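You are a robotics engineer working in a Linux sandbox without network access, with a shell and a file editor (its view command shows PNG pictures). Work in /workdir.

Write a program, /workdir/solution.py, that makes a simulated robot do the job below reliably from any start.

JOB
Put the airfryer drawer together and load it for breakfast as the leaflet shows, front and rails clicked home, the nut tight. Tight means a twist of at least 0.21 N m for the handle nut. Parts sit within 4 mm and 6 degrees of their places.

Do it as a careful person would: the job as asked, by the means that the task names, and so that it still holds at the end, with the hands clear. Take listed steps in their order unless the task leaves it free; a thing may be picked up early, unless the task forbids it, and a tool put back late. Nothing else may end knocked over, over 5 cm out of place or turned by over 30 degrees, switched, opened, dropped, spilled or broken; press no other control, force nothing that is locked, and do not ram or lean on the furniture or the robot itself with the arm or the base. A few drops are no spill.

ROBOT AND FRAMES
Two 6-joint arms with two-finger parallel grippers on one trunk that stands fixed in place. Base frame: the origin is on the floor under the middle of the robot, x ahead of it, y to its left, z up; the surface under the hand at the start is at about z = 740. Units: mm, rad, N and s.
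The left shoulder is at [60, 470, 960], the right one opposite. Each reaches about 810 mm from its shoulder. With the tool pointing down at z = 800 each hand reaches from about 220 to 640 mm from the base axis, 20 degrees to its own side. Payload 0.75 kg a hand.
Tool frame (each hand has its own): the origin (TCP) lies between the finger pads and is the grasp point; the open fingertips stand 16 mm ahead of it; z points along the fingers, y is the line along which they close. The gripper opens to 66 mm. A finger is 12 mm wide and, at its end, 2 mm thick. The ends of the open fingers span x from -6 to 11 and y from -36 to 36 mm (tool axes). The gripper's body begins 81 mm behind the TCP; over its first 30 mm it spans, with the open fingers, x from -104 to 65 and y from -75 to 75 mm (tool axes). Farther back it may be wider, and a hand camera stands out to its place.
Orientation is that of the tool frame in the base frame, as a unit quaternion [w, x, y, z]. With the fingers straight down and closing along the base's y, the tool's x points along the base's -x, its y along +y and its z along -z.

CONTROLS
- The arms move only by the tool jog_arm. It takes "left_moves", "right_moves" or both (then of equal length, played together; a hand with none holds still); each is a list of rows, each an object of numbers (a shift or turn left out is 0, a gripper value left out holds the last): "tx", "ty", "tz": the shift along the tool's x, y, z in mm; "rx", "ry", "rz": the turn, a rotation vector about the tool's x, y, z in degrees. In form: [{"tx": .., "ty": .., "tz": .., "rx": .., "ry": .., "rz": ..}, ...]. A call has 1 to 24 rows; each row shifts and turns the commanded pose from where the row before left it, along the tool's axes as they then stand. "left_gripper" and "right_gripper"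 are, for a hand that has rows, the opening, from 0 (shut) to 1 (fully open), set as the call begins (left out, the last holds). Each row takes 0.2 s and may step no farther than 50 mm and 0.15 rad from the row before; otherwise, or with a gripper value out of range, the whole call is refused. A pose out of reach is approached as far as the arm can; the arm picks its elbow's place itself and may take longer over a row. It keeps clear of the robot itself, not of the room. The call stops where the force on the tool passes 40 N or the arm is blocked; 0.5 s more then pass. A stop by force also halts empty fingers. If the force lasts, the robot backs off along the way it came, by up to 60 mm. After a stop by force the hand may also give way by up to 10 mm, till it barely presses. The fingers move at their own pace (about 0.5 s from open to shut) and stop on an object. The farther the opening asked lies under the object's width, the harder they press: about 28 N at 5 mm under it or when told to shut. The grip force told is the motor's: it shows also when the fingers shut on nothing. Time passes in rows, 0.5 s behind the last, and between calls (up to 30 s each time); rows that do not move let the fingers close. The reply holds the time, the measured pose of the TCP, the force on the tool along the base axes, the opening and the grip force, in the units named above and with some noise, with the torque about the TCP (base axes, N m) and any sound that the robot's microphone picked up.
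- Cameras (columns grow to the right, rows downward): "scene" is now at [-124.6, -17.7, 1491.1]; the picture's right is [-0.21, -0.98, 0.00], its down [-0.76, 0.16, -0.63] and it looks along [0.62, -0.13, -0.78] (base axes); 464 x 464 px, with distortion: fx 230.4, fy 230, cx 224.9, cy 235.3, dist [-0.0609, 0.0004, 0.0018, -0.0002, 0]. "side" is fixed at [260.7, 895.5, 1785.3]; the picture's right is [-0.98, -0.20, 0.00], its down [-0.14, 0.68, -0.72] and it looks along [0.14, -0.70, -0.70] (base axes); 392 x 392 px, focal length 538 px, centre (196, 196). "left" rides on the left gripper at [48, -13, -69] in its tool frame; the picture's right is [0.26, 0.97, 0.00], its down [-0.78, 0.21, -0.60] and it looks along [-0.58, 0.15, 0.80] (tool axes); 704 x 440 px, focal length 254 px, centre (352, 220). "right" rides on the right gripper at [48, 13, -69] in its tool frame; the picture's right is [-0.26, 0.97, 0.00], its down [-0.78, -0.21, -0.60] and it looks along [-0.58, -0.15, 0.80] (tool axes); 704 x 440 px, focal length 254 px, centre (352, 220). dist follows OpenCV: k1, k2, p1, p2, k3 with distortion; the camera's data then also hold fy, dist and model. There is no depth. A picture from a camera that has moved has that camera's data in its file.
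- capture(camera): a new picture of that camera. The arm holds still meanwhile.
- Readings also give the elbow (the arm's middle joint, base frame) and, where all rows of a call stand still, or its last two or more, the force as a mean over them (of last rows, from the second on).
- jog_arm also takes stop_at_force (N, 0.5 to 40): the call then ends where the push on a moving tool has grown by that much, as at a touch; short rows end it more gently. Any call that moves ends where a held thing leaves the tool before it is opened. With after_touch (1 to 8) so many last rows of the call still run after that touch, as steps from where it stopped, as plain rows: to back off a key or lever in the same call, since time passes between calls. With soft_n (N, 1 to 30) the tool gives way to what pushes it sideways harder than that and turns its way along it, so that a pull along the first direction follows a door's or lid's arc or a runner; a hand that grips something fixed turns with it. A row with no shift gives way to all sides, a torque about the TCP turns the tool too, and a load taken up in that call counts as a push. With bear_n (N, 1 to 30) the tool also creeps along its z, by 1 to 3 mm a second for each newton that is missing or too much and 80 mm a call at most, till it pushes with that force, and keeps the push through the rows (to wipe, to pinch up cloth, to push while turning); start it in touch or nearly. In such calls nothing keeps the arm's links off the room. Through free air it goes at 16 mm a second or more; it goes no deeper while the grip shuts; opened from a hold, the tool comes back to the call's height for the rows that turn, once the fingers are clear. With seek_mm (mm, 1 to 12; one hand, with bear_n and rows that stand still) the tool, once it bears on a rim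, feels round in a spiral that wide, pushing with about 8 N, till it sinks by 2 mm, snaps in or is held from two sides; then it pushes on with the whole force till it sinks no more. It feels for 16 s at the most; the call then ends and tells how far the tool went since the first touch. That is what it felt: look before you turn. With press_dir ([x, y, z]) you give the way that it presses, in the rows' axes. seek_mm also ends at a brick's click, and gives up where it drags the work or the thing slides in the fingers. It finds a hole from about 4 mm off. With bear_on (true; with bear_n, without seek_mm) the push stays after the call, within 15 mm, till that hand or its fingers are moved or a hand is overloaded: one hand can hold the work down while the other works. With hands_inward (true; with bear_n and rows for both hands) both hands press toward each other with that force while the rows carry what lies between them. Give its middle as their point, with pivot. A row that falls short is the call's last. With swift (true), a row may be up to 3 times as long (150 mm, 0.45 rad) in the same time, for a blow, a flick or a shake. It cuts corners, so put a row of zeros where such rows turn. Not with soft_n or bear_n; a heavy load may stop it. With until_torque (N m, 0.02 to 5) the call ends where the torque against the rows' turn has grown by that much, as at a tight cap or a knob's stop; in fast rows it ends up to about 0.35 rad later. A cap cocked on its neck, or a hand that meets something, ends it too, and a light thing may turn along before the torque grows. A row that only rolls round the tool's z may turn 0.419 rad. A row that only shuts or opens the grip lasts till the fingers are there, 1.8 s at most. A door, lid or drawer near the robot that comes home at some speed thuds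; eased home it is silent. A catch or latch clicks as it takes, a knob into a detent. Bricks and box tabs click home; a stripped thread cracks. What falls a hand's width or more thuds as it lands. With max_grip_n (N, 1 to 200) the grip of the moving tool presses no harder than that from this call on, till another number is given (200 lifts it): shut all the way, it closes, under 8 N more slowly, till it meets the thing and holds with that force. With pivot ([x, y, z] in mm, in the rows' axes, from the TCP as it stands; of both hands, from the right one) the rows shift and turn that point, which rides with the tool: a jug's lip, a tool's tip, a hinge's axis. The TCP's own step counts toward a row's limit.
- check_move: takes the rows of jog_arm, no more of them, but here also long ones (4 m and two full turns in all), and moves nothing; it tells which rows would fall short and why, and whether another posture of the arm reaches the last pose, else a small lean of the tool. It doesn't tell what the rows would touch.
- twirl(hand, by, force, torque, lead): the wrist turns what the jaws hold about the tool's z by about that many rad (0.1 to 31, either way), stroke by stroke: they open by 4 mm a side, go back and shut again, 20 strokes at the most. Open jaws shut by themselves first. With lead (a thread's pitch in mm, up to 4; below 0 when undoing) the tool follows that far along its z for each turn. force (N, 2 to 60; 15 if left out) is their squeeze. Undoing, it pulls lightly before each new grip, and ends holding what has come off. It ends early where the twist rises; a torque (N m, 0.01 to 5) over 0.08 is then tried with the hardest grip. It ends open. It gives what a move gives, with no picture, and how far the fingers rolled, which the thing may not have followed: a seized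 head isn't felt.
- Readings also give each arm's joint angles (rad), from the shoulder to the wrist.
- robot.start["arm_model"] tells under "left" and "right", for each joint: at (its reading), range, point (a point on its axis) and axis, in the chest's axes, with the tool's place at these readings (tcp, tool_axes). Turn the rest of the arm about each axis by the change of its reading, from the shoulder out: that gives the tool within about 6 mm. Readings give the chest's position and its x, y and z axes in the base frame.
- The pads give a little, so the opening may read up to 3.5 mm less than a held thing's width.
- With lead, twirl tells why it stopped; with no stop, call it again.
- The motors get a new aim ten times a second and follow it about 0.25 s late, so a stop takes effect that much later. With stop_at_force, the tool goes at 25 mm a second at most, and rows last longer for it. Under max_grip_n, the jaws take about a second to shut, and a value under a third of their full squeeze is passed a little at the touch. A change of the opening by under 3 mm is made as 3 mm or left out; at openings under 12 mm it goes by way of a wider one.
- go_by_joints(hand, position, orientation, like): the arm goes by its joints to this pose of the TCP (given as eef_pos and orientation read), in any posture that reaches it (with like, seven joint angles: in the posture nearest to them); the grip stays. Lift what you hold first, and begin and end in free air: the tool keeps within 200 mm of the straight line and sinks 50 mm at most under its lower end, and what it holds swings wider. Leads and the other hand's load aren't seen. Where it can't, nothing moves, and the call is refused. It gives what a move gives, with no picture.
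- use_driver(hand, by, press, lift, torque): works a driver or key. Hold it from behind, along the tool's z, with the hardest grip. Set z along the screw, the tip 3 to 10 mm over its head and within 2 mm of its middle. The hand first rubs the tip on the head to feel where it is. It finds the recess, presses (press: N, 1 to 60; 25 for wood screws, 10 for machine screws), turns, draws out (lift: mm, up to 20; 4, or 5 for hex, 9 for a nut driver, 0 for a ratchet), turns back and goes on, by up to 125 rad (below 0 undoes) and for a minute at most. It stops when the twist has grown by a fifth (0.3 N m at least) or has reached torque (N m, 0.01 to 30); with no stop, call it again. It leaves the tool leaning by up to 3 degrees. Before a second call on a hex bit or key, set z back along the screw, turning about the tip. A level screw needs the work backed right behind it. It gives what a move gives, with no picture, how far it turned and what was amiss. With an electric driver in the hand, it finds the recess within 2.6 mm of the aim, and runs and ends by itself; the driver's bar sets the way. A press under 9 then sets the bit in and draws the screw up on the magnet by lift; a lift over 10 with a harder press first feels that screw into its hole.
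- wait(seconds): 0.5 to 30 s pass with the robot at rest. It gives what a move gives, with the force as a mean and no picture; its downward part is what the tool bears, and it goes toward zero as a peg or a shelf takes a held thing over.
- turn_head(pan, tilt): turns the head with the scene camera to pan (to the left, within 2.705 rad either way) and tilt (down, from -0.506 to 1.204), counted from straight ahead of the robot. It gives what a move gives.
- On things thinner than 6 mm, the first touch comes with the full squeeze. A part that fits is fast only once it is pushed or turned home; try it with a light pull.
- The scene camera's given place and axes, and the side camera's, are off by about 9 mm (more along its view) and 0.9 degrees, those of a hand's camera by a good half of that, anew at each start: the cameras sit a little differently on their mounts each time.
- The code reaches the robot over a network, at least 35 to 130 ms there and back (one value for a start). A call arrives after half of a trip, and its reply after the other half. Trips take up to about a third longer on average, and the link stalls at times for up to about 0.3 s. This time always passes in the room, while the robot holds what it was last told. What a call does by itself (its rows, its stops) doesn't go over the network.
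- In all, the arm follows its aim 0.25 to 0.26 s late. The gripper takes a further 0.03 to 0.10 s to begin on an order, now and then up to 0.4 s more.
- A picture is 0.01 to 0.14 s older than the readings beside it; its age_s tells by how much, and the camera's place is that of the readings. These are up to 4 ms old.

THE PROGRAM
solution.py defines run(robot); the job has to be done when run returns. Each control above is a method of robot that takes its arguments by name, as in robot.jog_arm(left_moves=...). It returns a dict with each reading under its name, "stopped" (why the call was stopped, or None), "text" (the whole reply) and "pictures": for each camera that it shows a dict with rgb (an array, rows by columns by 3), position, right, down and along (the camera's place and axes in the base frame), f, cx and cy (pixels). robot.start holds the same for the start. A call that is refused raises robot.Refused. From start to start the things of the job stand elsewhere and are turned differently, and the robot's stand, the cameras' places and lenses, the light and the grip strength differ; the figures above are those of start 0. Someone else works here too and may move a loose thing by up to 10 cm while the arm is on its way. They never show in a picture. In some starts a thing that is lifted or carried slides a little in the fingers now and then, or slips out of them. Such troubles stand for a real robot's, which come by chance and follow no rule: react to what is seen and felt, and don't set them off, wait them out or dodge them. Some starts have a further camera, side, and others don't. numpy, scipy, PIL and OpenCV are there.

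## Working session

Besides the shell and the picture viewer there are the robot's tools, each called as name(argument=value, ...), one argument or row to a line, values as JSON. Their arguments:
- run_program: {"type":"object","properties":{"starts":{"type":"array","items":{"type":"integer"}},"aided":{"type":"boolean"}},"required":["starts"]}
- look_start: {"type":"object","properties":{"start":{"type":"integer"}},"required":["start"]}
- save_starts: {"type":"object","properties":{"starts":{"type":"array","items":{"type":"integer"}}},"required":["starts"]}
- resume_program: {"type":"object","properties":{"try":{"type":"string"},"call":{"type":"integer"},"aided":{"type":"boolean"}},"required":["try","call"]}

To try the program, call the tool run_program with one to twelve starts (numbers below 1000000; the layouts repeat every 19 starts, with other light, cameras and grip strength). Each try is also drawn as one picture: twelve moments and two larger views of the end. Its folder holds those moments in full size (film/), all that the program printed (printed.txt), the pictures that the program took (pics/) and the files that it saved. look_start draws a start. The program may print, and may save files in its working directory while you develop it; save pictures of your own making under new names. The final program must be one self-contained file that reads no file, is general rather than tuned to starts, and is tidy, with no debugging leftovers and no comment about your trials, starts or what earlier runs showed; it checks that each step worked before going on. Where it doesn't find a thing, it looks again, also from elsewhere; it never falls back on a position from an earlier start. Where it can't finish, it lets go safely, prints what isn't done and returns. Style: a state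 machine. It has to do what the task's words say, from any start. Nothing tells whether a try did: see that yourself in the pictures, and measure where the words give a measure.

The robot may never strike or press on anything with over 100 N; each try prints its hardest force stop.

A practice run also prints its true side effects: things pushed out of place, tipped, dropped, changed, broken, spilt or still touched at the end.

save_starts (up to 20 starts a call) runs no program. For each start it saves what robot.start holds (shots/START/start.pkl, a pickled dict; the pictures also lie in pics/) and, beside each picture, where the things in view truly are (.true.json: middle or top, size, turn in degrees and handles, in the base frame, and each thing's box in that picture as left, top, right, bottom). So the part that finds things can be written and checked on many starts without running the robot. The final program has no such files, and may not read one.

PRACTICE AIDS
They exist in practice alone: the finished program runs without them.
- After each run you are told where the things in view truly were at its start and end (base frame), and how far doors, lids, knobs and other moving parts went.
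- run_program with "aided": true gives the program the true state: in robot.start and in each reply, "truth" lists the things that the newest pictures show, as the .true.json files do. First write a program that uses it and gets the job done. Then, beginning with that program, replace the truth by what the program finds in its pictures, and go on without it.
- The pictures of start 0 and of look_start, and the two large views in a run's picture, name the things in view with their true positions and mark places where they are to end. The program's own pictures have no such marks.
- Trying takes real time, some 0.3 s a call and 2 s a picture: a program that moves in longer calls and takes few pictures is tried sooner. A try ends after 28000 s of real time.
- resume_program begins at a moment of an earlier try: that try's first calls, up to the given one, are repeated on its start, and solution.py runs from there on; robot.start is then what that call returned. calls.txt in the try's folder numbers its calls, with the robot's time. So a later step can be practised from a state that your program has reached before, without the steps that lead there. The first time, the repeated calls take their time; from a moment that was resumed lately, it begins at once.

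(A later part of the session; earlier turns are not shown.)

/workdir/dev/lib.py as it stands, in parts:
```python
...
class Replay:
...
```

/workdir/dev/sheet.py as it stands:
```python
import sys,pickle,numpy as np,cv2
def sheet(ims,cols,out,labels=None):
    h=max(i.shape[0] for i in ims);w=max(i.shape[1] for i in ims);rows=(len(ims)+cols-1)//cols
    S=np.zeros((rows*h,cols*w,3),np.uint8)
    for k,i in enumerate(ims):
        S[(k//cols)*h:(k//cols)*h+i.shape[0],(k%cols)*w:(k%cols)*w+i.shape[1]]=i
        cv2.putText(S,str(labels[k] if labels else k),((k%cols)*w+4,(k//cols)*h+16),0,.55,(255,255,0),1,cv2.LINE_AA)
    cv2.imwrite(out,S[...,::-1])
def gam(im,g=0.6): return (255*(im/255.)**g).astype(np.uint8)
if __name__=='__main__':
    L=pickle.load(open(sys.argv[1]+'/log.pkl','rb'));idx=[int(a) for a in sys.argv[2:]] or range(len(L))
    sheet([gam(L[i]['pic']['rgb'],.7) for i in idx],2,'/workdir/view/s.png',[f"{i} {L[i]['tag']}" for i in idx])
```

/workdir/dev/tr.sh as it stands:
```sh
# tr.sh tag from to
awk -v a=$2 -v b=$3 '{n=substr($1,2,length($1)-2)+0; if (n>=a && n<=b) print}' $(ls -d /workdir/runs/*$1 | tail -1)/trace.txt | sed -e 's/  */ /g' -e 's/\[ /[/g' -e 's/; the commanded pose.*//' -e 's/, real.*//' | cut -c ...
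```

```bash
cd /workdir; cat src/h_find.py
```

```text
# ---------------------------------------------------------------- following and finding things in pictures

FAIR, SURE = .58, .73
HALF_TURN = pose(R=rz(np.pi))


def nudged(poses, d):
    """Many poses, each with its own nudge."""
    out = np.array(np.broadcast_to(poses, (len(d), 4, 4)))
    out[:, :3, :3] = Rotation.from_rotvec(d[:, 3:]).as_matrix() @ out[:, :3, :3]
    out[:, :3, 3] += d[:, :3]
    return out


def distinct(points, scores, apart, most):
    """The indices of the best few that lie apart from each other; points has a row of numbers for each."""
    order, chosen = np.argsort(-scores), []
    while len(order) and len(chosen) < most:
        chosen.append(order[0])
        order = order[np.linalg.norm(points[order] - points[order[0]], axis=1) > apart]
    return np.array(chosen, int)


def best_fit(known, picture, edges, starts, doubt):
    """Fits from each of several starts, and keeps the fit with the most support."""
    before, results = (known.x, known.P), []
    for start in starts:
        known.x, known.P = before[0].copy(), before[1].copy()
        support = fit(known, picture, edges, start, doubt)
        results.append((sum(support[f] * edges[f].weight.sum() for f in edges), known.x, known.P, support))
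    _, known.x, known.P, support = max(results, key=lambda result: result[0])
    return support


def acquire(world, picture, edges):
    """Fits edges that may be far off, all by the same motion: many such motions are tried first."""
    known, C = world.known, picture.camera.T
    G = next(iter(edges)).motion() - picture.camera.motion()
    S = G @ known.P @ G.T + np.diag(spread(.01, .001) ** 2)
    root = np.linalg.cholesky(S)
    room = Edges.joined([e.moved(pose(-CENTRE) @ frame.T) for frame, e in edges.items()]).thinned(90)
    draws = world.rng.normal(size=(4000, 6)) * 1.2
    for blur, step in ((9, .45), (6, .3), (4, .2), (3, .12), (2, 0)):
        scores = picture.match(room, inv(C) @ nudged(pose(CENTRE), draws @ root.T), blur) - .004 * np.sum(draws ** 2, 1)
        best = draws[distinct(draws, scores, .8, 25 if step else 3)]
        draws = np.vstack([best, np.repeat(best, 60, 0) + world.rng.normal(size=(60 * len(best), 6)) * step])
    return best_fit(known, picture, edges, [known.x + known.P @ G.T @ np.linalg.solve(S, root @ d) for d in best], 2.5)


def regain(world, picture, part, sigma):
    """Seeks a part that may have shifted by sigma, and keeps the new fit if it is the better one. Tells its support."""
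    known, edges = world.known, world.in_view(picture, part)
    if edges.weight.sum() < 6:
        return 0.
    before, old = (known.x.copy(), known.P.copy()), support_of(picture, part, edges)
    part.loosen(sigma)
    acquire(world, picture, {part: edges})
    edges = world.in_view(picture, part)
    new = fit(known, picture, {part: edges}, doubt=1.5)[part] if edges.weight.sum() > 6 else 0.
    if new < old + .07:
        known.x, known.P = before
    return max(old, new)


def support_of(picture, frame, edges):
    return float(np.average(Trace(picture, frame, edges, 3).pull(np.zeros(len(edges)), .8)[1], weights=edges.weight))


def track(world, picture):
    """Fits all that a picture should show, and tells the support for each such thing. If they don't fit well,
    it tries what comes of doubting the camera's place."""
    known, results = world.known, []
    before = known.x.copy(), known.P.copy()
    for doubted in (False, True):
        if doubted:
            known.x, known.P = before
            known.loosen(picture.camera.parent.drift, spread(7., 1.5))
        seen = register(world, picture)
        loose = [sighting for thing, sighting in seen.items() if not thing.carried]
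        evidence, amount = sum(each.evidence for each in loose), sum(each.amount for each in loose)
        results.append((evidence - doubted * (4 + .03 * amount), known.x, known.P, seen))
        if evidence >= .27 * amount or picture.camera.parent is None:
            break
    _, known.x, known.P, seen = max(results, key=lambda result: result[0])
    return seen


def register(world, picture):
    def in_view():
        edges = {thing: world.in_view(picture, thing) for thing in world.things}
        return {thing: e for thing, e in edges.items() if e.weight.sum() > 6}

    known, edges = world.known, in_view()
    loose = {thing: e for thing, e in edges.items() if not thing.carried}
    if not loose or min(Trace(picture, thing, e).doubt(known.P) for thing, e in loose.items()) < 3.5:
        return settle_on(known, picture, edges, None)
    before = known.x.copy(), known.P.copy()
    acquire(world, picture, loose)
    start, edges = known.x, in_view()
    known.x, known.P = before
    return settle_on(known, picture, edges, 2., start)


def settle_on(known, picture, edges, doubt, start=None):
    """Fits edges, leaving out the things that get no support."""
    before, seen = (known.x.copy(), known.P.copy()), {}
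    while edges:
        support = fit(known, picture, edges, start, doubt)
        seen.update({thing: Sighting(share, edges[thing].weight.sum()) for thing, share in support.items()})
        if min(support.values()) > .4:
            break
        known.x, known.P = before[0].copy(), before[1].copy()
        edges = {thing: e for thing, e in edges.items() if support[thing] > .4}
    return seen


class Sighting:
    """What share of a thing's edges a picture bore out, and how much edge there was to see."""

    def __init__(self, share, amount):
        self.share, self.amount, self.evidence = share, amount, (share - .45) * amount


def on_top(world, kind, rest, x, y, yaw):
    """The poses of a part that lies at these places: on the board, on the table, or across the board's edge."""
    n, B = len(x), world.board.T
    poses = nudged(rest, np.c_[np.zeros((n, 5)), yaw])
    poses[:, :3, 3] = Rotation.from_rotvec(np.outer(yaw, UP)).apply(rest[:3, 3]) + np.c_[x, y, np.full(n, BOARD_TOP)]
    local = apply(inv(B), np.c_[x, y, np.full(n, BOARD_TOP)])[:, :2]
    axis = np.argmax(np.abs(local) - BOARD_HALF, 1)
    beyond = np.max(np.abs(local) - BOARD_HALF, 1)
    out = B[:3, axis].T * np.sign(local[np.arange(n), axis])[:, None]
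    corners = apply(rest, kind.shape.all)
    foot = Rotation.from_rotvec(np.outer(-yaw, UP)).apply(out) @ corners[corners[:, 2] < 3].T
    step = BOARD_TOP - TABLE_TOP
    across = (beyond > 0) & (beyond + foot.min(1) < 0)
    tilt = np.where(across, np.arcsin(step / np.maximum(beyond + foot.max(1), 2 * step)), 0)
    hinge = np.c_[x, y, np.full(n, BOARD_TOP)] - out * beyond[:, None]
    turn = Rotation.from_rotvec(np.cross(UP, out) * tilt[:, None])
    poses[:, :3, :3], poses[:, :3, 3] = turn.as_matrix() @ poses[:, :3, :3], hinge + turn.apply(poses[:, :3, 3] - hinge)
    poses[:, 2, 3] -= step * ((beyond > 0) & ~across)
    if kind is KINDS['spit']:
        poses[:, 2, 3] += RACK_RISE * (np.abs(local - RACK_MIDDLE) < RACK_HALF).all(1)
    return poses


def at_rest(world, part):
    """The pose in which a part comes to stand that is let go upright."""
    x, y, _ = part.middle[:, None]
    return on_top(world, part.kind, part.kind.rests[0][0], x, y, np.array([yaw_of(part.T)]))[0]


def resting_doubt(world, thing, T):
    """How unsure a part's pose is that was just seen or put there; near the board's edge it may be tilted."""
    corners = apply(inv(world.board.T) @ T, thing.shape.all)
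    beyond = np.max(np.abs(corners[:, :2]) - BOARD_HALF, 1)
    if beyond.min() < 8 and beyond.max() > -3:
        return spread((4, 4, 2), (*[min(8, 300 / thing.shape.radius)] * 2, 4))
    return spread((4, 4, .3), (.5, .5, 4))


def rate(picture, kind, poses, blur):
    """How well a part matches a picture in each of many poses."""
    seen_as = inv(picture.camera.T) @ poses
    eyes = -np.einsum('nji,nj->ni', seen_as[:, :3, :3], seen_as[:, :3, 3]) - kind.middle
    keys = np.round(np.c_[unit(eyes) * 3.5, 2 * np.log(np.linalg.norm(eyes, axis=1))]).astype(int)
    keys, group = np.unique(keys, axis=0, return_inverse=True)
    scores = np.zeros(len(poses))
    for k, key in enumerate(map(tuple, keys)):
        if key not in kind.shape.views:
            eye = kind.middle + unit(np.add(key[:3], .01)) * np.exp(key[3] / 2)
            kind.shape.views[key] = edges_of(kind.shape, eye, 100.).thinned(56)
        members = np.flatnonzero(group.ravel() == k)
        scores[members] = picture.match(kind.shape.views[key], seen_as[members], blur)
    return scores


def coloured(picture, thing, poses):
    """Whether most spots of a part are in plain view, and have its colour, in each of many poses."""
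    seen_as = inv(picture.camera.T) @ poses
    X = thing.kind.spots @ seen_as[:, :3, :3].transpose(0, 2, 1) + seen_as[:, None, :3, 3]
    uv = picture.project(X)
    free = picture.free(uv) & (X[..., 2] > 30)
    right = picture.shows(thing.colour, uv) & free
    return (free.mean(1) > .55) & (right.sum(1) >= .7 * free.sum(1))


def candidates(world, picture, thing, centre, radius):
    """The few poses within radius of centre in which a part matches a picture best."""
    kind, found = thing.kind, []
    scale = np.linalg.norm(picture.camera.T[:3, 3] - centre) / picture.focal[0]
    step = np.clip(kind.shape.radius / 8, 5, 12) * np.clip(scale, .7, 1.3)
    grid = np.mgrid[-radius:radius + 1:step, -radius:radius + 1:step].reshape(2, -1).T
    grid = grid[np.linalg.norm(grid, axis=1) <= radius] + centre[:2]
    for rest, period in kind.rests:
        turn = 1.2 * step / kind.shape.radius
        inside = np.c_[grid, np.full(len(grid), BOARD_TOP + apply(rest, kind.spots.mean(0))[2])]
        X = apply(inv(picture.camera.T), inside)
        near = grid[picture.free(picture.project(X)) & (X[:, 2] > 30) & picture.shows(thing.colour, picture.project(X), 3)]
        yaws = np.arange(0, max(period, 1e-3), turn)
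        draws = np.c_[np.repeat(near, len(yaws), 0), np.tile(yaws, len(near))]
        for shrink, most in ((.5, 30), (.3, 12), (.15, 6), (0, 3)):
            if not len(draws):
                break
            poses = on_top(world, kind, rest, *draws.T)
            right = coloured(picture, thing, poses)
            draws, poses = draws[right], poses[right]
            if not len(draws):
                break
            scores = rate(picture, kind, poses, max(1.3, 1.3 * shrink * step / scale))
            cycle = draws[:, 2] * 2 * np.pi / max(period, 1e-3) * (period > 0)
            best = distinct(np.c_[draws[:, :2], 30 * np.cos(cycle), 30 * np.sin(cycle)], scores, 1.5 * step, most)
            if not shrink:
                found += [(scores[k], poses[k]) for k in best]
            noise = world.rng.normal(size=(40 * len(best), 3)) * shrink * [step, step, turn * (period > 0)]
            draws = np.vstack([draws[best], np.repeat(draws[best], 40, 0) + noise])
    found.sort(key=lambda each: -each[0])
    return [T for score, T in found[:4] if score > max(.36, found[0][0] - .2)]


def try_poses(world, picture, thing, poses, least=FAIR, doubt=resting_doubt, parent=None, plain=.55):
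    """Fits a part from each of some poses, and keeps the best fit, if that is a good one."""
    known, others = world.known, [other for other in world.things if other not in (thing, world.board) and not other.rides_on(thing)]
    before, results = (known.x.copy(), known.P.copy(), thing.nominal, thing.parent, thing.found), []
    for T in poses:
        thing.put(T if parent is None else inv(parent.T) @ T, doubt(world, thing, T), parent)
        edges = world.in_view(picture, thing)
        whole = edges_of(thing.shape, apply(inv(T), picture.camera.T[:3, 3]), picture.focal[0]).weight.sum()
        if edges.weight.sum() > max(5, plain * whole):
            sighting = Sighting(fit(known, picture, {thing: edges}, doubt=2.5)[thing], edges.weight.sum())
            rivals = [other for other in others if parent is None and gap(thing.shape, thing.T, other.shape, other.T, 0) < -3]
            if sighting.share > least and all(other.best.share < min(SURE, sighting.share) for other in rivals):
                results.append((sighting, rivals, (known.x.copy(), known.P.copy(), thing.nominal, parent, True)))
        known.x, known.P = before[0].copy(), before[1].copy()
    sighting, rivals, state = max(results, key=lambda result: result[0].evidence, default=(None, [], before))
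    known.x, known.P, thing.nominal, thing.parent, thing.found = state
    thing.best = sighting or thing.best
    for other in rivals:
        other.found = False
    return sighting


def find(world, picture, thing, centre, radius, least=FAIR):
    """Searches a picture for a part that lies within radius of centre, and has at least so much support."""
    picture.blind = blind_spots(world, picture, thing)
    poses = candidates(world, picture, thing, centre, radius)
    picture.blind = None
    if thing.votes:
        poses = [T if abs(wrap(yaw_of(T) - yaw_of(thing.T))) < np.pi / 2 else T @ HALF_TURN for T in poses]
    if thing.found and np.linalg.norm(thing.middle[:2] - centre[:2]) < radius:
        poses = [thing.T] + [T for T in poses if not thing.kind.alike(T, thing.T)]
    return try_poses(world, picture, thing, poses, least)


def blind_spots(world, picture, but):
    """The pixels that are taken by the hands and by known parts."""
    C, mask = picture.camera.T, np.zeros(picture.size[::-1], np.uint8)
    bodies = [(thing.shape, thing.T) for thing in world.parts
              if thing.found and thing is not but and (thing.parent or thing.best.share >= SURE or thing.kind is getattr(but, 'kind', None))]
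    for hand in world.hands.values():
        bodies += hand.bodies()[:2 if picture.camera is hand.camera else 4]
    for shape, T in bodies:
        for corners in shape.corners:
            X = apply(inv(C) @ T, corners)
            if X[:, 2].max() > 20:
                X[:, 2] = np.maximum(X[:, 2], 3)
                cv2.fillConvexPoly(mask, cv2.convexHull(np.clip(picture.project(X), -9e3, 9e3).astype(np.int32)), 1)
    return mask > 0


def take_white(world, picture):
    """Tells a picture the colour of the board in it."""
    grid = np.mgrid[-440:441:20, -155:156:20, 0:1].reshape(3, -1).T
    X = apply(inv(picture.camera.T) @ world.board.T, grid)
    picture.blind = blind_spots(world, picture, None)
    uv = picture.project(X)
    colours = picture.colour_at(uv[picture.free(uv) & (X[:, 2] > 30)])
    picture.blind = None
    if len(colours) > 15:
        picture.camera.white = np.median(colours[colours.min(1) >= np.median(colours.min(1))], 0)


def weigh_ends(world, picture, part):
    """Lets a picture vote on which end of a part has the badge, and turns the part round if the votes are for that."""
    badge, C = part.kind.badge, picture.camera.T
    if badge is None or not part.found or (part is world.pan and world.front.parent is part):
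        return
    picture.blind = blind_spots(world, picture, part)
    for vote, T in ((1, part.T), (-1, part.T @ HALF_TURN)):
        X = apply(inv(C) @ T, badge)
        uv = picture.project(X)
        plain = picture.free(uv) & (X[:, 2] > 30)
        if part is world.pan:
            plain &= ~part.shape.hides(apply(HALF_TURN @ inv(T), C[:3, 3]), apply(HALF_TURN, badge), 4.)
        dark = picture.shows('charcoal' if part is world.pan else 'black', uv[plain], int(part is not world.pan))
        part.votes = min(4., part.votes + vote * (2 * dark.sum() - len(dark)) / len(badge))
    picture.blind = None
    if part.votes < 0:
        part.nominal, part.votes = part.nominal @ HALF_TURN, -part.votes


def find_board(world, picture):
    """The board lies across the robot's view, with its rack on the right."""
    known, board = world.known, world.board
    x, y, yaw = (a.ravel() for a in np.mgrid[340:640:10, -340:300:14, -112:-67:2.5])
    poses = nudged(pose((0, 0, BOARD_TOP)), np.c_[x, y, np.zeros((len(x), 3)), yaw * DEG])
    edges = edges_of(board.shape, np.array([0, -600., 700.]), 100.).thinned(80)
    scores = picture.match(edges, inv(picture.camera.T) @ poses, 3.)
    before, results = (known.x.copy(), known.P.copy()), []
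    for k in distinct(np.c_[x, y, 7 * yaw], scores, 30, 6):
        board.put(poses[k], spread((30, 30, .1), (.03, .03, 3)))
        share = fit(known, picture, {board: world.in_view(picture, board)}, doubt=4.)[board]
        results.append((share, known.x, known.P, poses[k]))
        known.x, known.P = before[0].copy(), before[1].copy()
    share, known.x, known.P, board.nominal = max(results, key=lambda result: result[0])
    return share


def take_stock(world, picture, parts):
    """Checks loose parts against a picture, and searches it for those that are missing or in doubt."""
    seen = track(world, picture)
    take_white(world, picture)
    middle = world.board.T[:3, 3] if picture.camera.parent is None else np.r_[picture.camera.T[:2, 3], BOARD_TOP]
    for part in parts:
        if part in seen and seen[part].amount > .8 * part.best.amount:
            if not find(world, picture, part, part.middle, 25) and seen[part].share < .5:
                part.found = False
        if not part.found or part.best.share < SURE:
            find(world, picture, part, middle, 560, part.best.share + .06 if part.found else FAIR)
    for part in world.parts if picture.camera.parent else [world.pan]:
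        weigh_ends(world, picture, part)
```

```bash
cd /workdir; cat src/f_sight.py; cd dev; sh tr.sh 028_start205 230 665 150 | head -150
```

```text
# ---------------------------------------------------------------- pictures and the edges in them

BINS = 16

# Colours by their brightness and the logarithms of red over green and green over blue, all beside the board's white.
COLOURS = {'dark': lambda light, red, yellow: (light < .58) & (np.hypot(red, yellow) < .2),
           'black': lambda light, red, yellow: (light < .33) & (np.hypot(red, yellow) < .25),
           'charcoal': lambda light, red, yellow: (light < .38) & (np.hypot(red + .03, yellow + .05) < .11),
           'slate': lambda light, red, yellow: (light < .95) & (np.hypot(red + .03, yellow + .06) < .1),
           'grey': lambda light, red, yellow: np.hypot(red + .02, yellow + .03) < .13,
           'red': lambda light, red, yellow: (red > .6) & (yellow < .33),
           'pink': lambda light, red, yellow: (red > .3) & (red < .65) & (yellow > -.02) & (yellow < .25),
           'orange': lambda light, red, yellow: (red > .4) & (yellow > .42),
           'teal': lambda light, red, yellow: red < -.45}


class Picture:
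    def __init__(self, data, camera):
        self.camera, self.rgb = camera, np.asarray(data['rgb'])
        self.smooth = cv2.GaussianBlur(self.rgb.astype(np.float32), (0, 0), .6)
        self.size = np.array(self.rgb.shape[1::-1])
        self.focal = np.array([data['f'], data.get('fy', data['f'])])
        self.middle = np.array([data['cx'], data['cy']]) - .5
        self.bend = data.get('dist')
        grey = self.smooth.mean(2)
        self.grain = max(1.2, 4 * float(np.median(np.abs(grey[1:] - grey[:-1]))))
        self.blind, self._gaps, self._masks = None, None, {}

    def project(self, X):
        """Pixels of points in the camera's frame."""
        xy = X[..., :2] / np.maximum(X[..., 2:], 1.)
        if self.bend is not None:
            k1, k2, p1, p2 = self.bend[:4]
            x, y = np.clip(xy[..., 0], -1.6, 1.6), np.clip(xy[..., 1], -1.6, 1.6)
            r2 = x * x + y * y
            k = 1 + r2 * (k1 + r2 * k2)
            xy = np.stack([x * k + 2 * p1 * x * y + p2 * (r2 + 2 * x * x), y * k + 2 * p2 * x * y + p1 * (r2 + 2 * y * y)], -1)
        return xy * self.focal + self.middle

    def within(self, uv, border=3):
        return np.all((uv > border) & (uv < self.size - 1 - border), -1)

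    def colour_at(self, uv):
        uv = np.clip(np.round(uv).astype(int), 0, self.size - 1)
        return self.smooth[uv[..., 1], uv[..., 0]]

    def free(self, uv):
        """Whether pixels lie in the picture and outside its blind spots."""
        if self.blind is None:
            return self.within(uv)
        pixel = np.clip(uv + .5, 0, self.size - 1).astype(int)
        return self.within(uv) & ~self.blind[pixel[..., 1], pixel[..., 0]]

    def shows(self, colour, uv, slack=0):
        """Whether there is a colour at pixels, or within slack of them."""
        if (colour, slack) not in self._masks:
            rgb = (self.smooth + 2) / self.camera.white
            mask = COLOURS[colour](rgb.mean(2), np.log(rgb[..., 0] / rgb[..., 1]), np.log(rgb[..., 1] / rgb[..., 2]))
            if colour == 'grey':
                mask &= self.gaps.min(0) < 9
            self._masks[colour, slack] = cv2.dilate(mask.astype(np.uint8), np.ones((2 * slack + 1,) * 2)) > 0
        pixel = np.clip(uv + .5, 0, self.size - 1).astype(int)
        return self._masks[colour, slack][pixel[..., 1], pixel[..., 0]]

    def edges_across(self, uv, normal, tone, reach):
        """For each pixel, the places along its normal where an edge crosses, and how clear each is."""
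        s = np.arange(-reach - 1, reach + 1.01, .5)
        profile = 0
        for aside in (-1.5, 0, 1.5):
            p = ((uv + aside * normal[:, ::-1] * [-1, 1])[:, None] + s[:, None] * normal[:, None]).astype(np.float32)
            profile = profile + cv2.remap(self.smooth, p, None, cv2.INTER_LINEAR, borderMode=cv2.BORDER_REPLICATE) / 3
        step = profile[:, 2:] - profile[:, :-2]
        light = step.mean(2)
        hue = np.linalg.norm(step - light[..., None], axis=2)
        g = np.hypot(np.where(light * tone[:, None] > 0, .3 * light, light), .8 * hue)
        before, here, after = g[:, :-2], g[:, 1:-1], g[:, 2:]
        place = s[2:-2] + .5 * np.clip(.5 * (before - after) / np.minimum(before - 2 * here + after, -1e-6), -.5, .5)
        contrast = here / (self.grain + .04 * profile[:, 2:-2].mean(2))
        return place, ((here > before) & (here >= after)) * contrast ** 2 / (1 + contrast ** 2)

    @property
    def gaps(self):
        """Each pixel's distance to the next edge: by the way to its light side, then by its direction alone."""
        if self._gaps is None:
            dx, dy = (cv2.Sobel(self.smooth, cv2.CV_32F, *way, scale=.125) for way in ((1, 0), (0, 1)))
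            best = np.argmax(dx * dx + dy * dy, 2)[..., None]
            scale = 100 / (self.grain + .04 * self.smooth.mean(2))
            dx, dy = (np.take_along_axis(d, best, 2)[..., 0] * scale for d in (dx, dy))
            edge = cv2.Canny(*(np.clip(d, -3e4, 3e4).astype(np.int16) for d in (dx, dy)), 90, 140, L2gradient=True) > 0
            turn = np.arctan2(dy, dx) * BINS / (2 * np.pi)
            gaps = [cv2.distanceTransform((~(edge & (np.abs(wrap(turn - b, BINS)) < .9))).astype(np.uint8), cv2.DIST_L2, 3)
                    for b in range(BINS)]
            self._gaps = np.minimum(gaps + [np.minimum(gaps[b], gaps[b - BINS // 2]) for b in range(BINS)], 60)
        return self._gaps

    def match(self, edges, poses, blur):
        """How well edges lie on the picture's own, for each of many poses of their frame in the camera's."""
        scores = []
        for T in np.array_split(poses.astype(np.float32), len(poses) // 2000 + 1):
            turn = T[:, :3, :3].transpose(0, 2, 1)
            X = edges.point.astype(np.float32) @ turn + T[:, None, :3, 3]
            across = np.cross(X, edges.along.astype(np.float32) @ turn)
            across *= np.sign(np.sum(across * (edges.out.astype(np.float32) @ turn), -1, keepdims=True))
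            way = np.round(np.arctan2(across[..., 1], across[..., 0]) * BINS / (2 * np.pi)).astype(int)
            layer = np.where(edges.tone == 0, BINS + way % BINS, (way + (edges.tone > 0) * (BINS // 2)) % BINS)
            uv = self.project(X)
            pixel = np.clip(uv + .5, 0, self.size - 1).astype(int)
            near = np.exp(-.5 * np.square(self.gaps[layer, pixel[..., 1], pixel[..., 0]] / blur))
            scores.append(np.where(self.free(uv), near, .35) @ edges.weight / edges.weight.sum())
        return np.concatenate(scores)


class Edges:
    """Samples of edges in some frame: each one's point, direction, way out of the part, tone and weight."""

    def __init__(self, point, along, out, tone, weight):
        self.point, self.along, self.out, self.tone, self.weight = point, along, out, tone, weight

    def __len__(self):
        return len(self.point)

    def pick(self, chosen):
        return Edges(self.point[chosen], self.along[chosen], self.out[chosen], self.tone[chosen], self.weight[chosen])

    def thinned(self, most):
        """At most so many samples of equal weight."""
        total = np.cumsum(self.weight)
        if len(self) <= most:
            return self
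        few = self.pick(np.searchsorted(total, (np.arange(most) + .5) / most * total[-1]))
        few.weight = np.full(most, total[-1] / most)
        return few

    def moved(self, T):
        return Edges(apply(T, self.point), self.along @ T[:3, :3].T, self.out @ T[:3, :3].T, self.tone, self.weight)

    @staticmethod
    def joined(many):
        return Edges(*(np.concatenate([getattr(e, key) for e in many]) for key in ('point', 'along', 'out', 'tone', 'weight')))


def edges_of(shape, eye, focal):
    """The edges that a shape shows to an eye in its frame, weighted by their length in pixels."""
    view = eye - shape.point
    first, second = np.sum(unit(view) * shape.n1, 1), np.sum(unit(view) * shape.n2, 1)
    mark = shape.sharp < 0
    crease = (first > 0) & (second > 0) & (shape.sharp > 0)
    pixels = focal * shape.length * np.linalg.norm(np.cross(unit(view), shape.along), axis=1) / np.linalg.norm(view, axis=1)
    edges = Edges(shape.point, shape.along, shape.n1 * ~mark[:, None] + shape.n2, np.where(crease, 0, shape.tone),
                  np.where(crease, shape.sharp, 1) * shape.weight * np.minimum(pixels, 8) / 8)
    edges = edges.pick(np.where(mark, first > .15, crease | (first * second < 0)))
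    return edges.pick(~shape.hides(eye, edges.point))


def finger_edges(width, eye):
    """The edges of both fingers in the tool's frame, but for the inner ones of a finger that turns its face away."""
    rows = []
    for k in (1, -1):
        for n, (a, b, out) in enumerate(FINGER_EDGES):
            if n == 2 or k * eye[1] < width / 2 - 8:
                for t in np.linspace(.04, .96, 5 if n == 0 else 14):
                    rows.append(np.r_[(a + (b - a) * t + [0, width / 2, 0]) * [1, k, 1], unit(b - a) * [1, k, 1], out])
    rows = np.array(rows)
    return Edges(rows[:, :3], rows[:, 3:6], rows[:, 6:], np.full(len(rows), -1), np.ones(len(rows)))


class Trace:
    """The edges of one frame in one picture, as the filter now has them, and the picture's edges beside them."""

    def __init__(self, picture, frame, edges, reach=0):
        C, room = picture.camera.T, edges.moved(frame.T)
        X = apply(inv(C), room.point)
        uv = picture.project(X)
        along = unit(picture.project(X + .1 * room.along @ C[:3, :3]) - uv)
        normal = along[:, ::-1] * [-1, 1]
        normal *= np.sign(np.sum(normal * (picture.project(X + .1 * room.out @ C[:3, :3]) - uv), 1) + 1e-12)[:, None]
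        slope = picture.focal[0] / X[:, 2:] * np.c_[normal, -np.sum(normal * X[:, :2], 1) / X[:, 2]] @ C[:3, :3].T
        self.J, self.weight, self.uv = np.c_[slope, np.cross(room.point - CENTRE, slope)], edges.weight, uv
        self.G = frame.motion() - picture.camera.motion()
        if reach:
            self.place, self.clear = picture.edges_across(uv, normal, edges.tone, reach)

    def doubt(self, P):
        """By how many pixels the edges may be off."""
        return np.sqrt(np.average(np.sum(self.J @ (self.G @ P @ self.G.T) * self.J, 1), weights=self.weight))

    def pull(self, shift, blur):
        """Where the picture's edges draw each sample from the given shift, and how surely."""
        off = self.place - shift[:, None]
        near = self.clear * np.exp(-.5 * np.square(off / blur))
        total = near.sum(1)
        return shift + (near * off).sum(1) / (total + 1e-9), total / (total + .15)


def fit(known, picture, edges, start=None, doubt=None):
    """Updates the filter so that the edges of some frames lie on the picture's; tells what share of each does."""
    prior, frames = known.x.copy(), list(edges)
    if start is not None:
        known.x = start.copy()
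    blurs = np.array([np.clip(doubt or Trace(picture, f, edges[f]).doubt(known.P), 1.2, 7) for f in frames])
    while True:
        traces = [Trace(picture, f, edges[f], int(2.5 * b + 1.5)) for f, b in zip(frames, blurs)]
        G = np.vstack([t.G for t in traces])
        cross = known.P @ G.T
        S, linear, shift = G @ cross, G @ (known.x - prior), np.zeros(len(G))
        for _ in range(4):
            H, b, support = np.zeros((len(G), len(G))), np.zeros(len(G)), {}
            for k, (frame, trace, blur) in enumerate(zip(frames, traces, blurs)):
                own = slice(6 * k, 6 * k + 6)
                target, sure = trace.pull(trace.J @ shift[own], blur)
                support[frame] = float(np.average(sure, weights=trace.weight))
                weight = sure * trace.weight / blur ** 2 / (1 + trace.weight.sum() / 150)
                H[own, own], b[own] = trace.J.T @ (trace.J * weight[:, None]), trace.J.T @ (weight * target)
            gain = np.linalg.inv(np.eye(len(G)) + H @ S)
            change = cross @ (gain @ (b + H @ linear))
            shift = G @ change - linear
        known.x = prior + change
        if blurs.max() <= .8:
            P = known.P - cross @ gain @ H @ cross.T
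            known.P = (P + P.T) / 2
            return support
        blurs = np.maximum(blurs * .72, .8)
[230] look r pan:0.50/45 front:0.44/90 nut:0.81/33 mould:0.66/35 handle:0.78/37 seat [-0.6 1.5 13.5] rot[-0.3 0.4 -0. ] grip [1.6 -0.1 0.4] rot[-1.7 1
[233] look r pan:0.49/45 front:0.48/115 nut:0.78/33 mould:0.65/35 handle:0.79/36 seat [0.5 0. 10.9] rot[0. -0.3 -0.2] grip [1.5 -0.1 0.5] rot[-1.5 1.6
[235] jog_arm: stopped in row 6 (right hand): it sank and bears again, or is held from two sides
[235] seek [[-2.4, -5.5, -5.9]]
[236] look r pan:0.47/47 front:0.39/91 nut:0.78/33 mould:0.65/33 handle:0.76/53 seat [1.1 5.4 -0. ] rot[-1.3 -2.9 -0.2] grip [0.4 -0.2 0.9] rot[-1.7 5
[238] == check (482 s
[239] look r board:0.83/37 pan:0.57/36 front:0.48/82 mould:0.66/35 mould:0.71/27 handle:0.77/58 rail:0.83/26 
[239] sits nut [0.9 5.7 1. ] rot[-1.4 -3. 0. ]
[239] == tighten (482 s
[245] look l board:0.82/48 pan:0.43/42 front:0.45/122 nut:0.79/35 mould:0.70/29 handle:0.63/42 
[251] look l board:0.80/40 pan:0.51/40 front:0.67/101 nut:0.66/39 handle:0.76/56 
[266] look l board:0.81/36 pan:0.50/34 front:0.65/80 nut:0.71/46 handle:0.71/73 
[281] look l board:0.82/35 pan:0.58/34 front:0.64/83 nut:0.72/45 handle:0.72/71 
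[295] look l board:0.84/35 pan:0.70/35 front:0.65/84 nut:0.70/45 handle:0.71/69 
[307] look l board:0.82/33 pan:0.75/34 front:0.66/88 nut:0.67/45 mould:0.80/27 handle:0.69/69 
[319] look l board:0.83/32 pan:0.75/33 front:0.68/84 nut:0.67/45 mould:0.74/31 handle:0.71/70 
[334] look l board:0.82/31 pan:0.76/34 front:0.67/85 nut:0.71/45 mould:0.73/34 handle:0.69/70 
[347] look l board:0.82/29 pan:0.80/34 front:0.74/90 nut:0.30/45 mould:0.71/37 mould:0.75/27 handle:0.36/61 
[362] look l board:0.82/30 pan:0.76/34 front:0.69/90 nut:0.69/45 mould:0.72/38 mould:0.74/31 handle:0.67/70 
[375] look l board:0.84/28 pan:0.77/34 front:0.69/90 nut:0.68/45 mould:0.70/41 mould:0.71/36 handle:0.67/68 
[388] look l board:0.83/27 pan:0.80/35 front:0.68/89 nut:0.69/45 mould:0.71/43 mould:0.71/38 handle:0.67/67 rail:0.78/28 
[401] look l board:0.82/28 pan:0.79/34 front:0.69/91 nut:0.67/45 mould:0.72/43 mould:0.69/40 handle:0.68/68 rail:0.78/32 
[413] look l board:0.82/26 pan:0.79/34 front:0.69/89 nut:0.66/45 mould:0.73/45 mould:0.70/41 handle:0.69/70 rail:0.80/35 
[426] look l board:0.83/26 pan:0.79/35 front:0.69/91 nut:0.69/45 mould:0.72/46 mould:0.70/43 handle:0.71/70 rail:0.81/40 
[441] look l board:0.72/29 pan:0.64/34 front:0.47/98 nut:0.34/37 mould:0.72/48 mould:0.69/45 handle:0.19/57 rail:0.80/48 
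[456] look l board:0.77/27 pan:0.81/34 front:0.79/91 nut:0.34/45 mould:0.76/43 mould:0.69/45 handle:0.25/67 rail:0.80/45 
[471] look l board:0.76/25 pan:0.81/34 front:0.68/92 nut:0.58/39 mould:0.74/47 mould:0.69/45 handle:0.66/64 rail:0.79/49 
[483] look l pan:0.80/34 front:0.68/90 nut:0.66/39 mould:0.71/48 mould:0.69/46 handle:0.70/62 rail:0.78/49 
[495] look l pan:0.79/33 front:0.69/89 nut:0.64/39 mould:0.69/49 mould:0.71/47 handle:0.74/63 rail:0.79/49 
[510] look l pan:0.81/33 front:0.66/91 nut:0.67/39 mould:0.63/51 mould:0.68/47 handle:0.74/63 rail:0.79/53 
[522] look l pan:0.79/33 front:0.67/90 nut:0.68/39 mould:0.51/51 mould:0.69/48 handle:0.75/64 rail:0.79/55 
[534] look l pan:0.80/32 front:0.67/89 nut:0.68/38 mould:0.39/48 mould:0.70/49 handle:0.74/62 rail:0.79/59 
[538] jog_arm: stopped in row 7 (left hand): the torque grew by the amount asked
[540] look l pan:0.79/31 front:0.70/73 nut:0.68/39 mould:0.42/44 mould:0.69/51 handle:0.75/62 rail:0.76/45 
[551] look l pan:0.80/30 front:0.68/94 nut:0.70/40 mould:0.35/36 mould:0.70/51 handle:0.75/60 rail:0.79/57 
[566] look l pan:0.77/31 front:0.66/88 nut:0.70/41 mould:0.34/32 mould:0.70/52 handle:0.74/62 rail:0.78/62 
[581] look l pan:0.78/30 front:0.68/90 nut:0.68/39 mould:0.31/30 mould:0.70/53 handle:0.77/62 rail:0.78/67 
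[594] look l pan:0.73/30 front:0.67/90 nut:0.70/39 mould:0.29/28 mould:0.69/54 handle:0.77/62 rail:0.78/67 
[606] look l pan:0.75/29 front:0.68/88 nut:0.70/39 mould:0.71/55 handle:0.75/63 rail:0.76/68 
[620] look l pan:0.81/29 front:0.66/86 nut:0.67/40 mould:0.69/56 handle:0.77/67 rail:0.75/71 
[633] look l pan:0.79/29 front:0.68/87 nut:0.67/41 mould:0.69/56 handle:0.77/63 rail:0.76/74 
[646] look l pan:0.78/29 front:0.67/89 nut:0.69/40 mould:0.69/57 handle:0.76/64 rail:0.76/75 
[661] == finish (1294 s
[663] !! Not done: plate, teal mould, teal mould, orange mould, orange mould, rail, rail, spit, spit, spit, spit, tightening the nut
[664] JUDGE 14/14 seen, worst 476.1 plate[46 -227 -4]y88t0 mould[140 -250 -4]y0t0 mould[97 -73 -4]y0t0 mould[145 -125 -4]y0t0 mould[225 -155 -4]y0t0
```

```bash
cd /workdir/dev; cat lib.py | head -80; cat show.py; cat ed.py
```

```text
import glob,sys,pickle,time,json
sys.path.insert(0,'/workdir/dev')
for _f in sorted(glob.glob('/workdir/src/*.py')): exec(compile(open(_f).read(),_f,'exec'),globals())
from sheet import sheet,gam
np.set_printoptions(precision=2,suppress=True,linewidth=170)
def overlay(w,pic,z=1,ctr=None,size=None,g=.7,fingers=False,things=None):
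    im=gam(pic.rgb,g);size=size or tuple(int(v*z) for v in pic.size);ctr=pic.size/2-.5 if ctr is None else ctr;o=np.array(size)/2-.5-z*np.array(ctr)
    im=cv2.warpAffine(im,np.array([[z,0,o[0]],[0,z,o[1]]],float),size,flags=cv2.INTER_CUBIC);C=inv(pic.camera.T)
    for t in (w.things if things is None else things):
        e=w.in_view(pic,t)
        if not len(e): continue
        for p in pic.project(apply(C@t.T,e.point)): cv2.circle(im,tuple(((p*z+o)*16).astype(int)),12,(0,255,0),-1,cv2.LINE_AA,4)
    if fingers:
        for h in w.hands.values():
            if h.camera is pic.camera:
                for s,T in h.bodies()[:2]:
                    X=apply(C@T,s.skin)
                    for p in pic.project(X[X[:,2]>5]): cv2.circle(im,tuple((np.clip(p*z+o,-99,3000)*16).astype(int)),12,(255,0,255),-1,cv2.LINE_AA,4)
    return im
exec(open('/workdir/dev/t_log.py').read())
np.set_printoptions(precision=2,suppress=True,linewidth=170)
def folder(tag): return sorted(glob.glob(f'/workdir/runs/*{tag}'))[-1]
def load(tag):
    f=open(folder(tag)+'/log.pk','rb');L=[]
    while True:
        try: L.append(pickle.load(f))
        except Exception: return L
def truth_of(start):
    out={}
    for c in ('scene','side','left','right'):
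        try: T=json.load(open(f'/workdir/shots/{start%19}/pics/000_{c}.true.json'))['things']
        except Exception: continue
        for t in T: out[t['name'],tuple(t['centre'])]=t
    return list(out.values())
class Replay:
    Refused=ValueError
    def __init__(s,tag): s.log=load(tag);s.start=s.log[0][3];s.k=0
    def set(s,r): s.r=dict(r,pictures={k:dict(v,rgb=cv2.imdecode(v['rgb'],1)) for k,v in r['pictures'].items()});return list(r['pictures'])[0]
    def until_capture(s,w):
        while True:
            s.k+=1
            if s.k>=len(s.log): return None
            n,c,a,r,S=s.log[s.k]
            if c=='capture': return s.set(r)
            for a in w.rig.arms.values(): a.read(r)
    def capture(s,camera): return s.r
    def captures(s): return [e[0] for e in s.log if e[1]=='capture']
    def at(s,n):
        """World as it was before capture n, and that picture."""
        e=[e for e in s.log if e[0]==n and e[1]=='capture'][0];s.job=thaw(e[4],s);w=s.job.world;name=s.set(e[3])
        return w,w.take(w.hands.get(name))
def state(tag,n):
    R=Replay(tag);return thaw(open(folder(tag)+f'/state_{n}.pk','rb').read(),R),R
def pp(T): return f'({T[0,3]:.0f},{T[1,3]:.0f},{yaw_of(T)/DEG:.0f})'
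def true_at(R,n,name):
    return [(e[0],t['centre'],t['yaw'],t['tilt']) for e in R.log if e[0]==n for t in e[3].get('truth',[]) if t['name']==TN[name]]
"""show.py tag n n ... : pictures with the state after tracking them (-b: before, -r raw, -z=part: zoom on the part)"""
from lib import *
a=[x for x in sys.argv[2:] if not x.startswith('-')];R=Replay(sys.argv[1]);C=R.captures();ims=[];lab=[]
Z=[x[3:] for x in sys.argv if x.startswith('-z=')]
if not a: print(C);sys.exit()
for n in map(int,a):
    n=max(c for c in C if c<=n);w,p=R.at(n)
    if '-b' not in sys.argv: seen=track(w,p);print(n,' '.join(f'{t.name}:{v.share:.2f}/{v.amount:.0f}' for t,v in seen.items()))
    things=[] if '-r' in sys.argv else None
    if Z:
        t=R.job.plan.part if Z[0]=='plan' else getattr(w,Z[0]);X=apply(inv(p.camera.T),t.middle);z=np.clip(130/(t.shape.radius*254/X[2]),1,4)
        ims.append(overlay(w,p,z,p.project(X),(470,340),g=.6,things=things))
    else: ims.append(overlay(w,p,1.,g=.6,things=things))
    lab.append(n)
sheet(ims,3 if Z else 2,'/workdir/view/s.png',lab)
def sub(f,a,b,n=1):
    f='/workdir/src/'+[x for x in __import__('os').listdir('/workdir/src') if x.startswith(f)][0] if '/' not in f else f
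    s=open(f).read(); assert s.count(a)>=1,(f,a); open(f,'w').write(s.replace(a,b) if n==0 else s.replace(a,b,n))
def between(f,a,b,new):
    f='/workdir/src/'+[x for x in __import__('os').listdir('/workdir/src') if x.startswith(f)][0] if '/' not in f else f
    s=open(f).read(); i=s.index(a); j=s.index(b,i+1) if b else len(s); open(f,'w').write(s[:i]+new+s[j:])
```

```bash
cd /workdir/dev; export OMP_NUM_THREADS=1 OPENBLAS_NUM_THREADS=1 PYTHONPATH=.:$PYTHONPATH; cat > tmp.py <<'E'
from lib import *
R=Replay('028_start205')
for e in R.log:
    if e[1]=='capture' and 236<e[0]<660:
        tr=e[3].get('truth',[])
        d={t['name']:t for t in tr}
        s=''
        for k in ('fryer pan','handle nut','drawer handle'):
            if k in d: s+=f" {k.split()[-1]} {d[k]['centre']} y{d[k]['yaw']} t{d[k]['tilt']}"
        print(e[0],s)
E
python3 tmp.py; python3 show.py 028_start205 251 347 441 646 -z=nut >/dev/null
```

```text
239  pan [418.0, 0.0, 789.0] y166.0 t0 nut [300.0, 28.0, 835.0] y32.0 t0 handle [266.0, 36.0, 810.0] y166.0 t6
245  pan [418.0, 0.0, 789.0] y166.0 t0 nut [300.0, 28.0, 835.0] y32.0 t0 handle [266.0, 36.0, 810.0] y166.0 t6
251  pan [418.0, 0.0, 789.0] y166.0 t0 nut [300.0, 28.0, 835.0] y32.0 t0 handle [266.0, 36.0, 810.0] y166.0 t6
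266  pan [417.0, 2.0, 789.0] y165.0 t0 nut [299.0, 35.0, 834.0] y-100.0 t0 handle [265.0, 43.0, 810.0] y165.0 t6
281  pan [415.0, 8.0, 789.0] y162.0 t0 nut [299.0, 45.0, 834.0] y113.0 t0 handle [266.0, 55.0, 810.0] y163.0 t6
295  pan [413.0, 13.0, 789.0] y160.0 t0 nut [299.0, 55.0, 833.0] y-27.0 t0 handle [266.0, 66.0, 810.0] y160.0 t6
307  pan [411.0, 18.0, 789.0] y157.0 t0 nut [299.0, 65.0, 833.0] y-167.0 t0 handle [266.0, 78.0, 810.0] y158.0 t6
319  pan [410.0, 23.0, 789.0] y155.0 t0 nut [299.0, 74.0, 833.0] y47.0 t0 handle [267.0, 88.0, 810.0] y155.0 t6
334  pan [408.0, 28.0, 789.0] y152.0 t0 nut [301.0, 85.0, 832.0] y-92.0 t0 handle [269.0, 100.0, 810.0] y152.0 t6
347  pan [407.0, 34.0, 789.0] y150.0 t0 nut [302.0, 96.0, 832.0] y127.0 t0 handle [271.0, 112.0, 810.0] y150.0 t6
362  pan [406.0, 37.0, 789.0] y148.0 t0 nut [303.0, 100.0, 831.0] y-12.0 t0 handle [273.0, 118.0, 810.0] y149.0 t6
375  pan [405.0, 41.0, 789.0] y146.0 t0 nut [304.0, 109.0, 831.0] y-148.0 t0 handle [275.0, 127.0, 810.0] y147.0 t6
388  pan [405.0, 46.0, 789.0] y144.0 t0 nut [307.0, 118.0, 831.0] y72.0 t0 handle [278.0, 138.0, 810.0] y144.0 t6
401  pan [404.0, 51.0, 789.0] y141.0 t0 nut [309.0, 127.0, 830.0] y-64.0 t0 handle [282.0, 149.0, 810.0] y140.0 t5
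413  pan [404.0, 55.0, 789.0] y139.0 t0 nut [312.0, 134.0, 830.0] y162.0 t0 handle [285.0, 157.0, 811.0] y138.0 t4
426  pan [405.0, 60.0, 789.0] y137.0 t0 nut [316.0, 143.0, 830.0] y34.0 t0 handle [290.0, 166.0, 811.0] y136.0 t3
441  pan [405.0, 66.0, 789.0] y134.0 t0 nut [320.0, 153.0, 829.0] y-98.0 t0 handle [295.0, 177.0, 811.0] y135.0 t2
456  pan [405.0, 66.0, 789.0] y134.0 t0 nut [320.0, 152.0, 829.0] y124.0 t0 handle [295.0, 177.0, 812.0] y134.0 t1
471  pan [405.0, 67.0, 789.0] y134.0 t0 nut [321.0, 154.0, 829.0] y-11.0 t0 handle [296.0, 178.0, 812.0] y134.0 t0
483  pan [405.0, 68.0, 789.0] y133.0 t0 nut [322.0, 156.0, 829.0] y-14.0 t0 handle [297.0, 181.0, 812.0] y133.0 t0
495  pan [406.0, 69.0, 789.0] y133.0 t0 nut [323.0, 159.0, 829.0] y-17.0 t0 handle [299.0, 184.0, 812.0] y133.0 t0
510  pan [406.0, 72.0, 789.0] y131.0 t0 nut [326.0, 163.0, 829.0] y-19.0 t0 handle [302.0, 188.0, 812.0] y131.0 t0
522  pan [406.0, 74.0, 789.0] y130.0 t0 nut [328.0, 166.0, 829.0] y-21.0 t0 handle [305.0, 192.0, 812.0] y130.0 t0
534  pan [407.0, 76.0, 789.0] y129.0 t0 nut [330.0, 170.0, 829.0] y-22.0 t0 handle [307.0, 196.0, 812.0] y129.0 t0
540  pan [408.0, 76.0, 789.0] y128.0 t0 nut [333.0, 172.0, 829.0] y-25.0 t0 handle [311.0, 199.0, 812.0] y128.0 t0
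551  pan [408.0, 77.0, 789.0] y127.0 t0 nut [335.0, 174.0, 829.0] y-26.0 t0 handle [313.0, 201.0, 812.0] y127.0 t0
566  pan [409.0, 79.0, 789.0] y126.0 t0 nut [337.0, 177.0, 829.0] y-28.0 t0 handle [315.0, 204.0, 812.0] y126.0 t0
581  pan [410.0, 81.0, 789.0] y126.0 t0 nut [339.0, 180.0, 829.0] y-29.0 t0 handle [318.0, 207.0, 812.0] y126.0 t0
594  pan [410.0, 83.0, 789.0] y125.0 t0 nut [341.0, 182.0, 829.0] y-30.0 t0 handle [320.0, 210.0, 812.0] y125.0 t0
606  pan [411.0, 84.0, 789.0] y124.0 t0 nut [343.0, 185.0, 829.0] y-31.0 t0 handle [323.0, 213.0, 812.0] y124.0 t0
620  pan [412.0, 85.0, 789.0] y123.0 t0 nut [345.0, 187.0, 829.0] y-32.0 t0 handle [325.0, 216.0, 812.0] y123.0 t0
633  pan [412.0, 87.0, 789.0] y122.0 t0 nut [347.0, 190.0, 829.0] y-33.0 t0 handle [328.0, 218.0, 812.0] y122.0 t0
646  pan [413.0, 89.0, 789.0] y122.0 t0 nut [350.0, 192.0, 829.0] y-34.0 t0 handle [331.0, 221.0, 812.0] y122.0 t0
```

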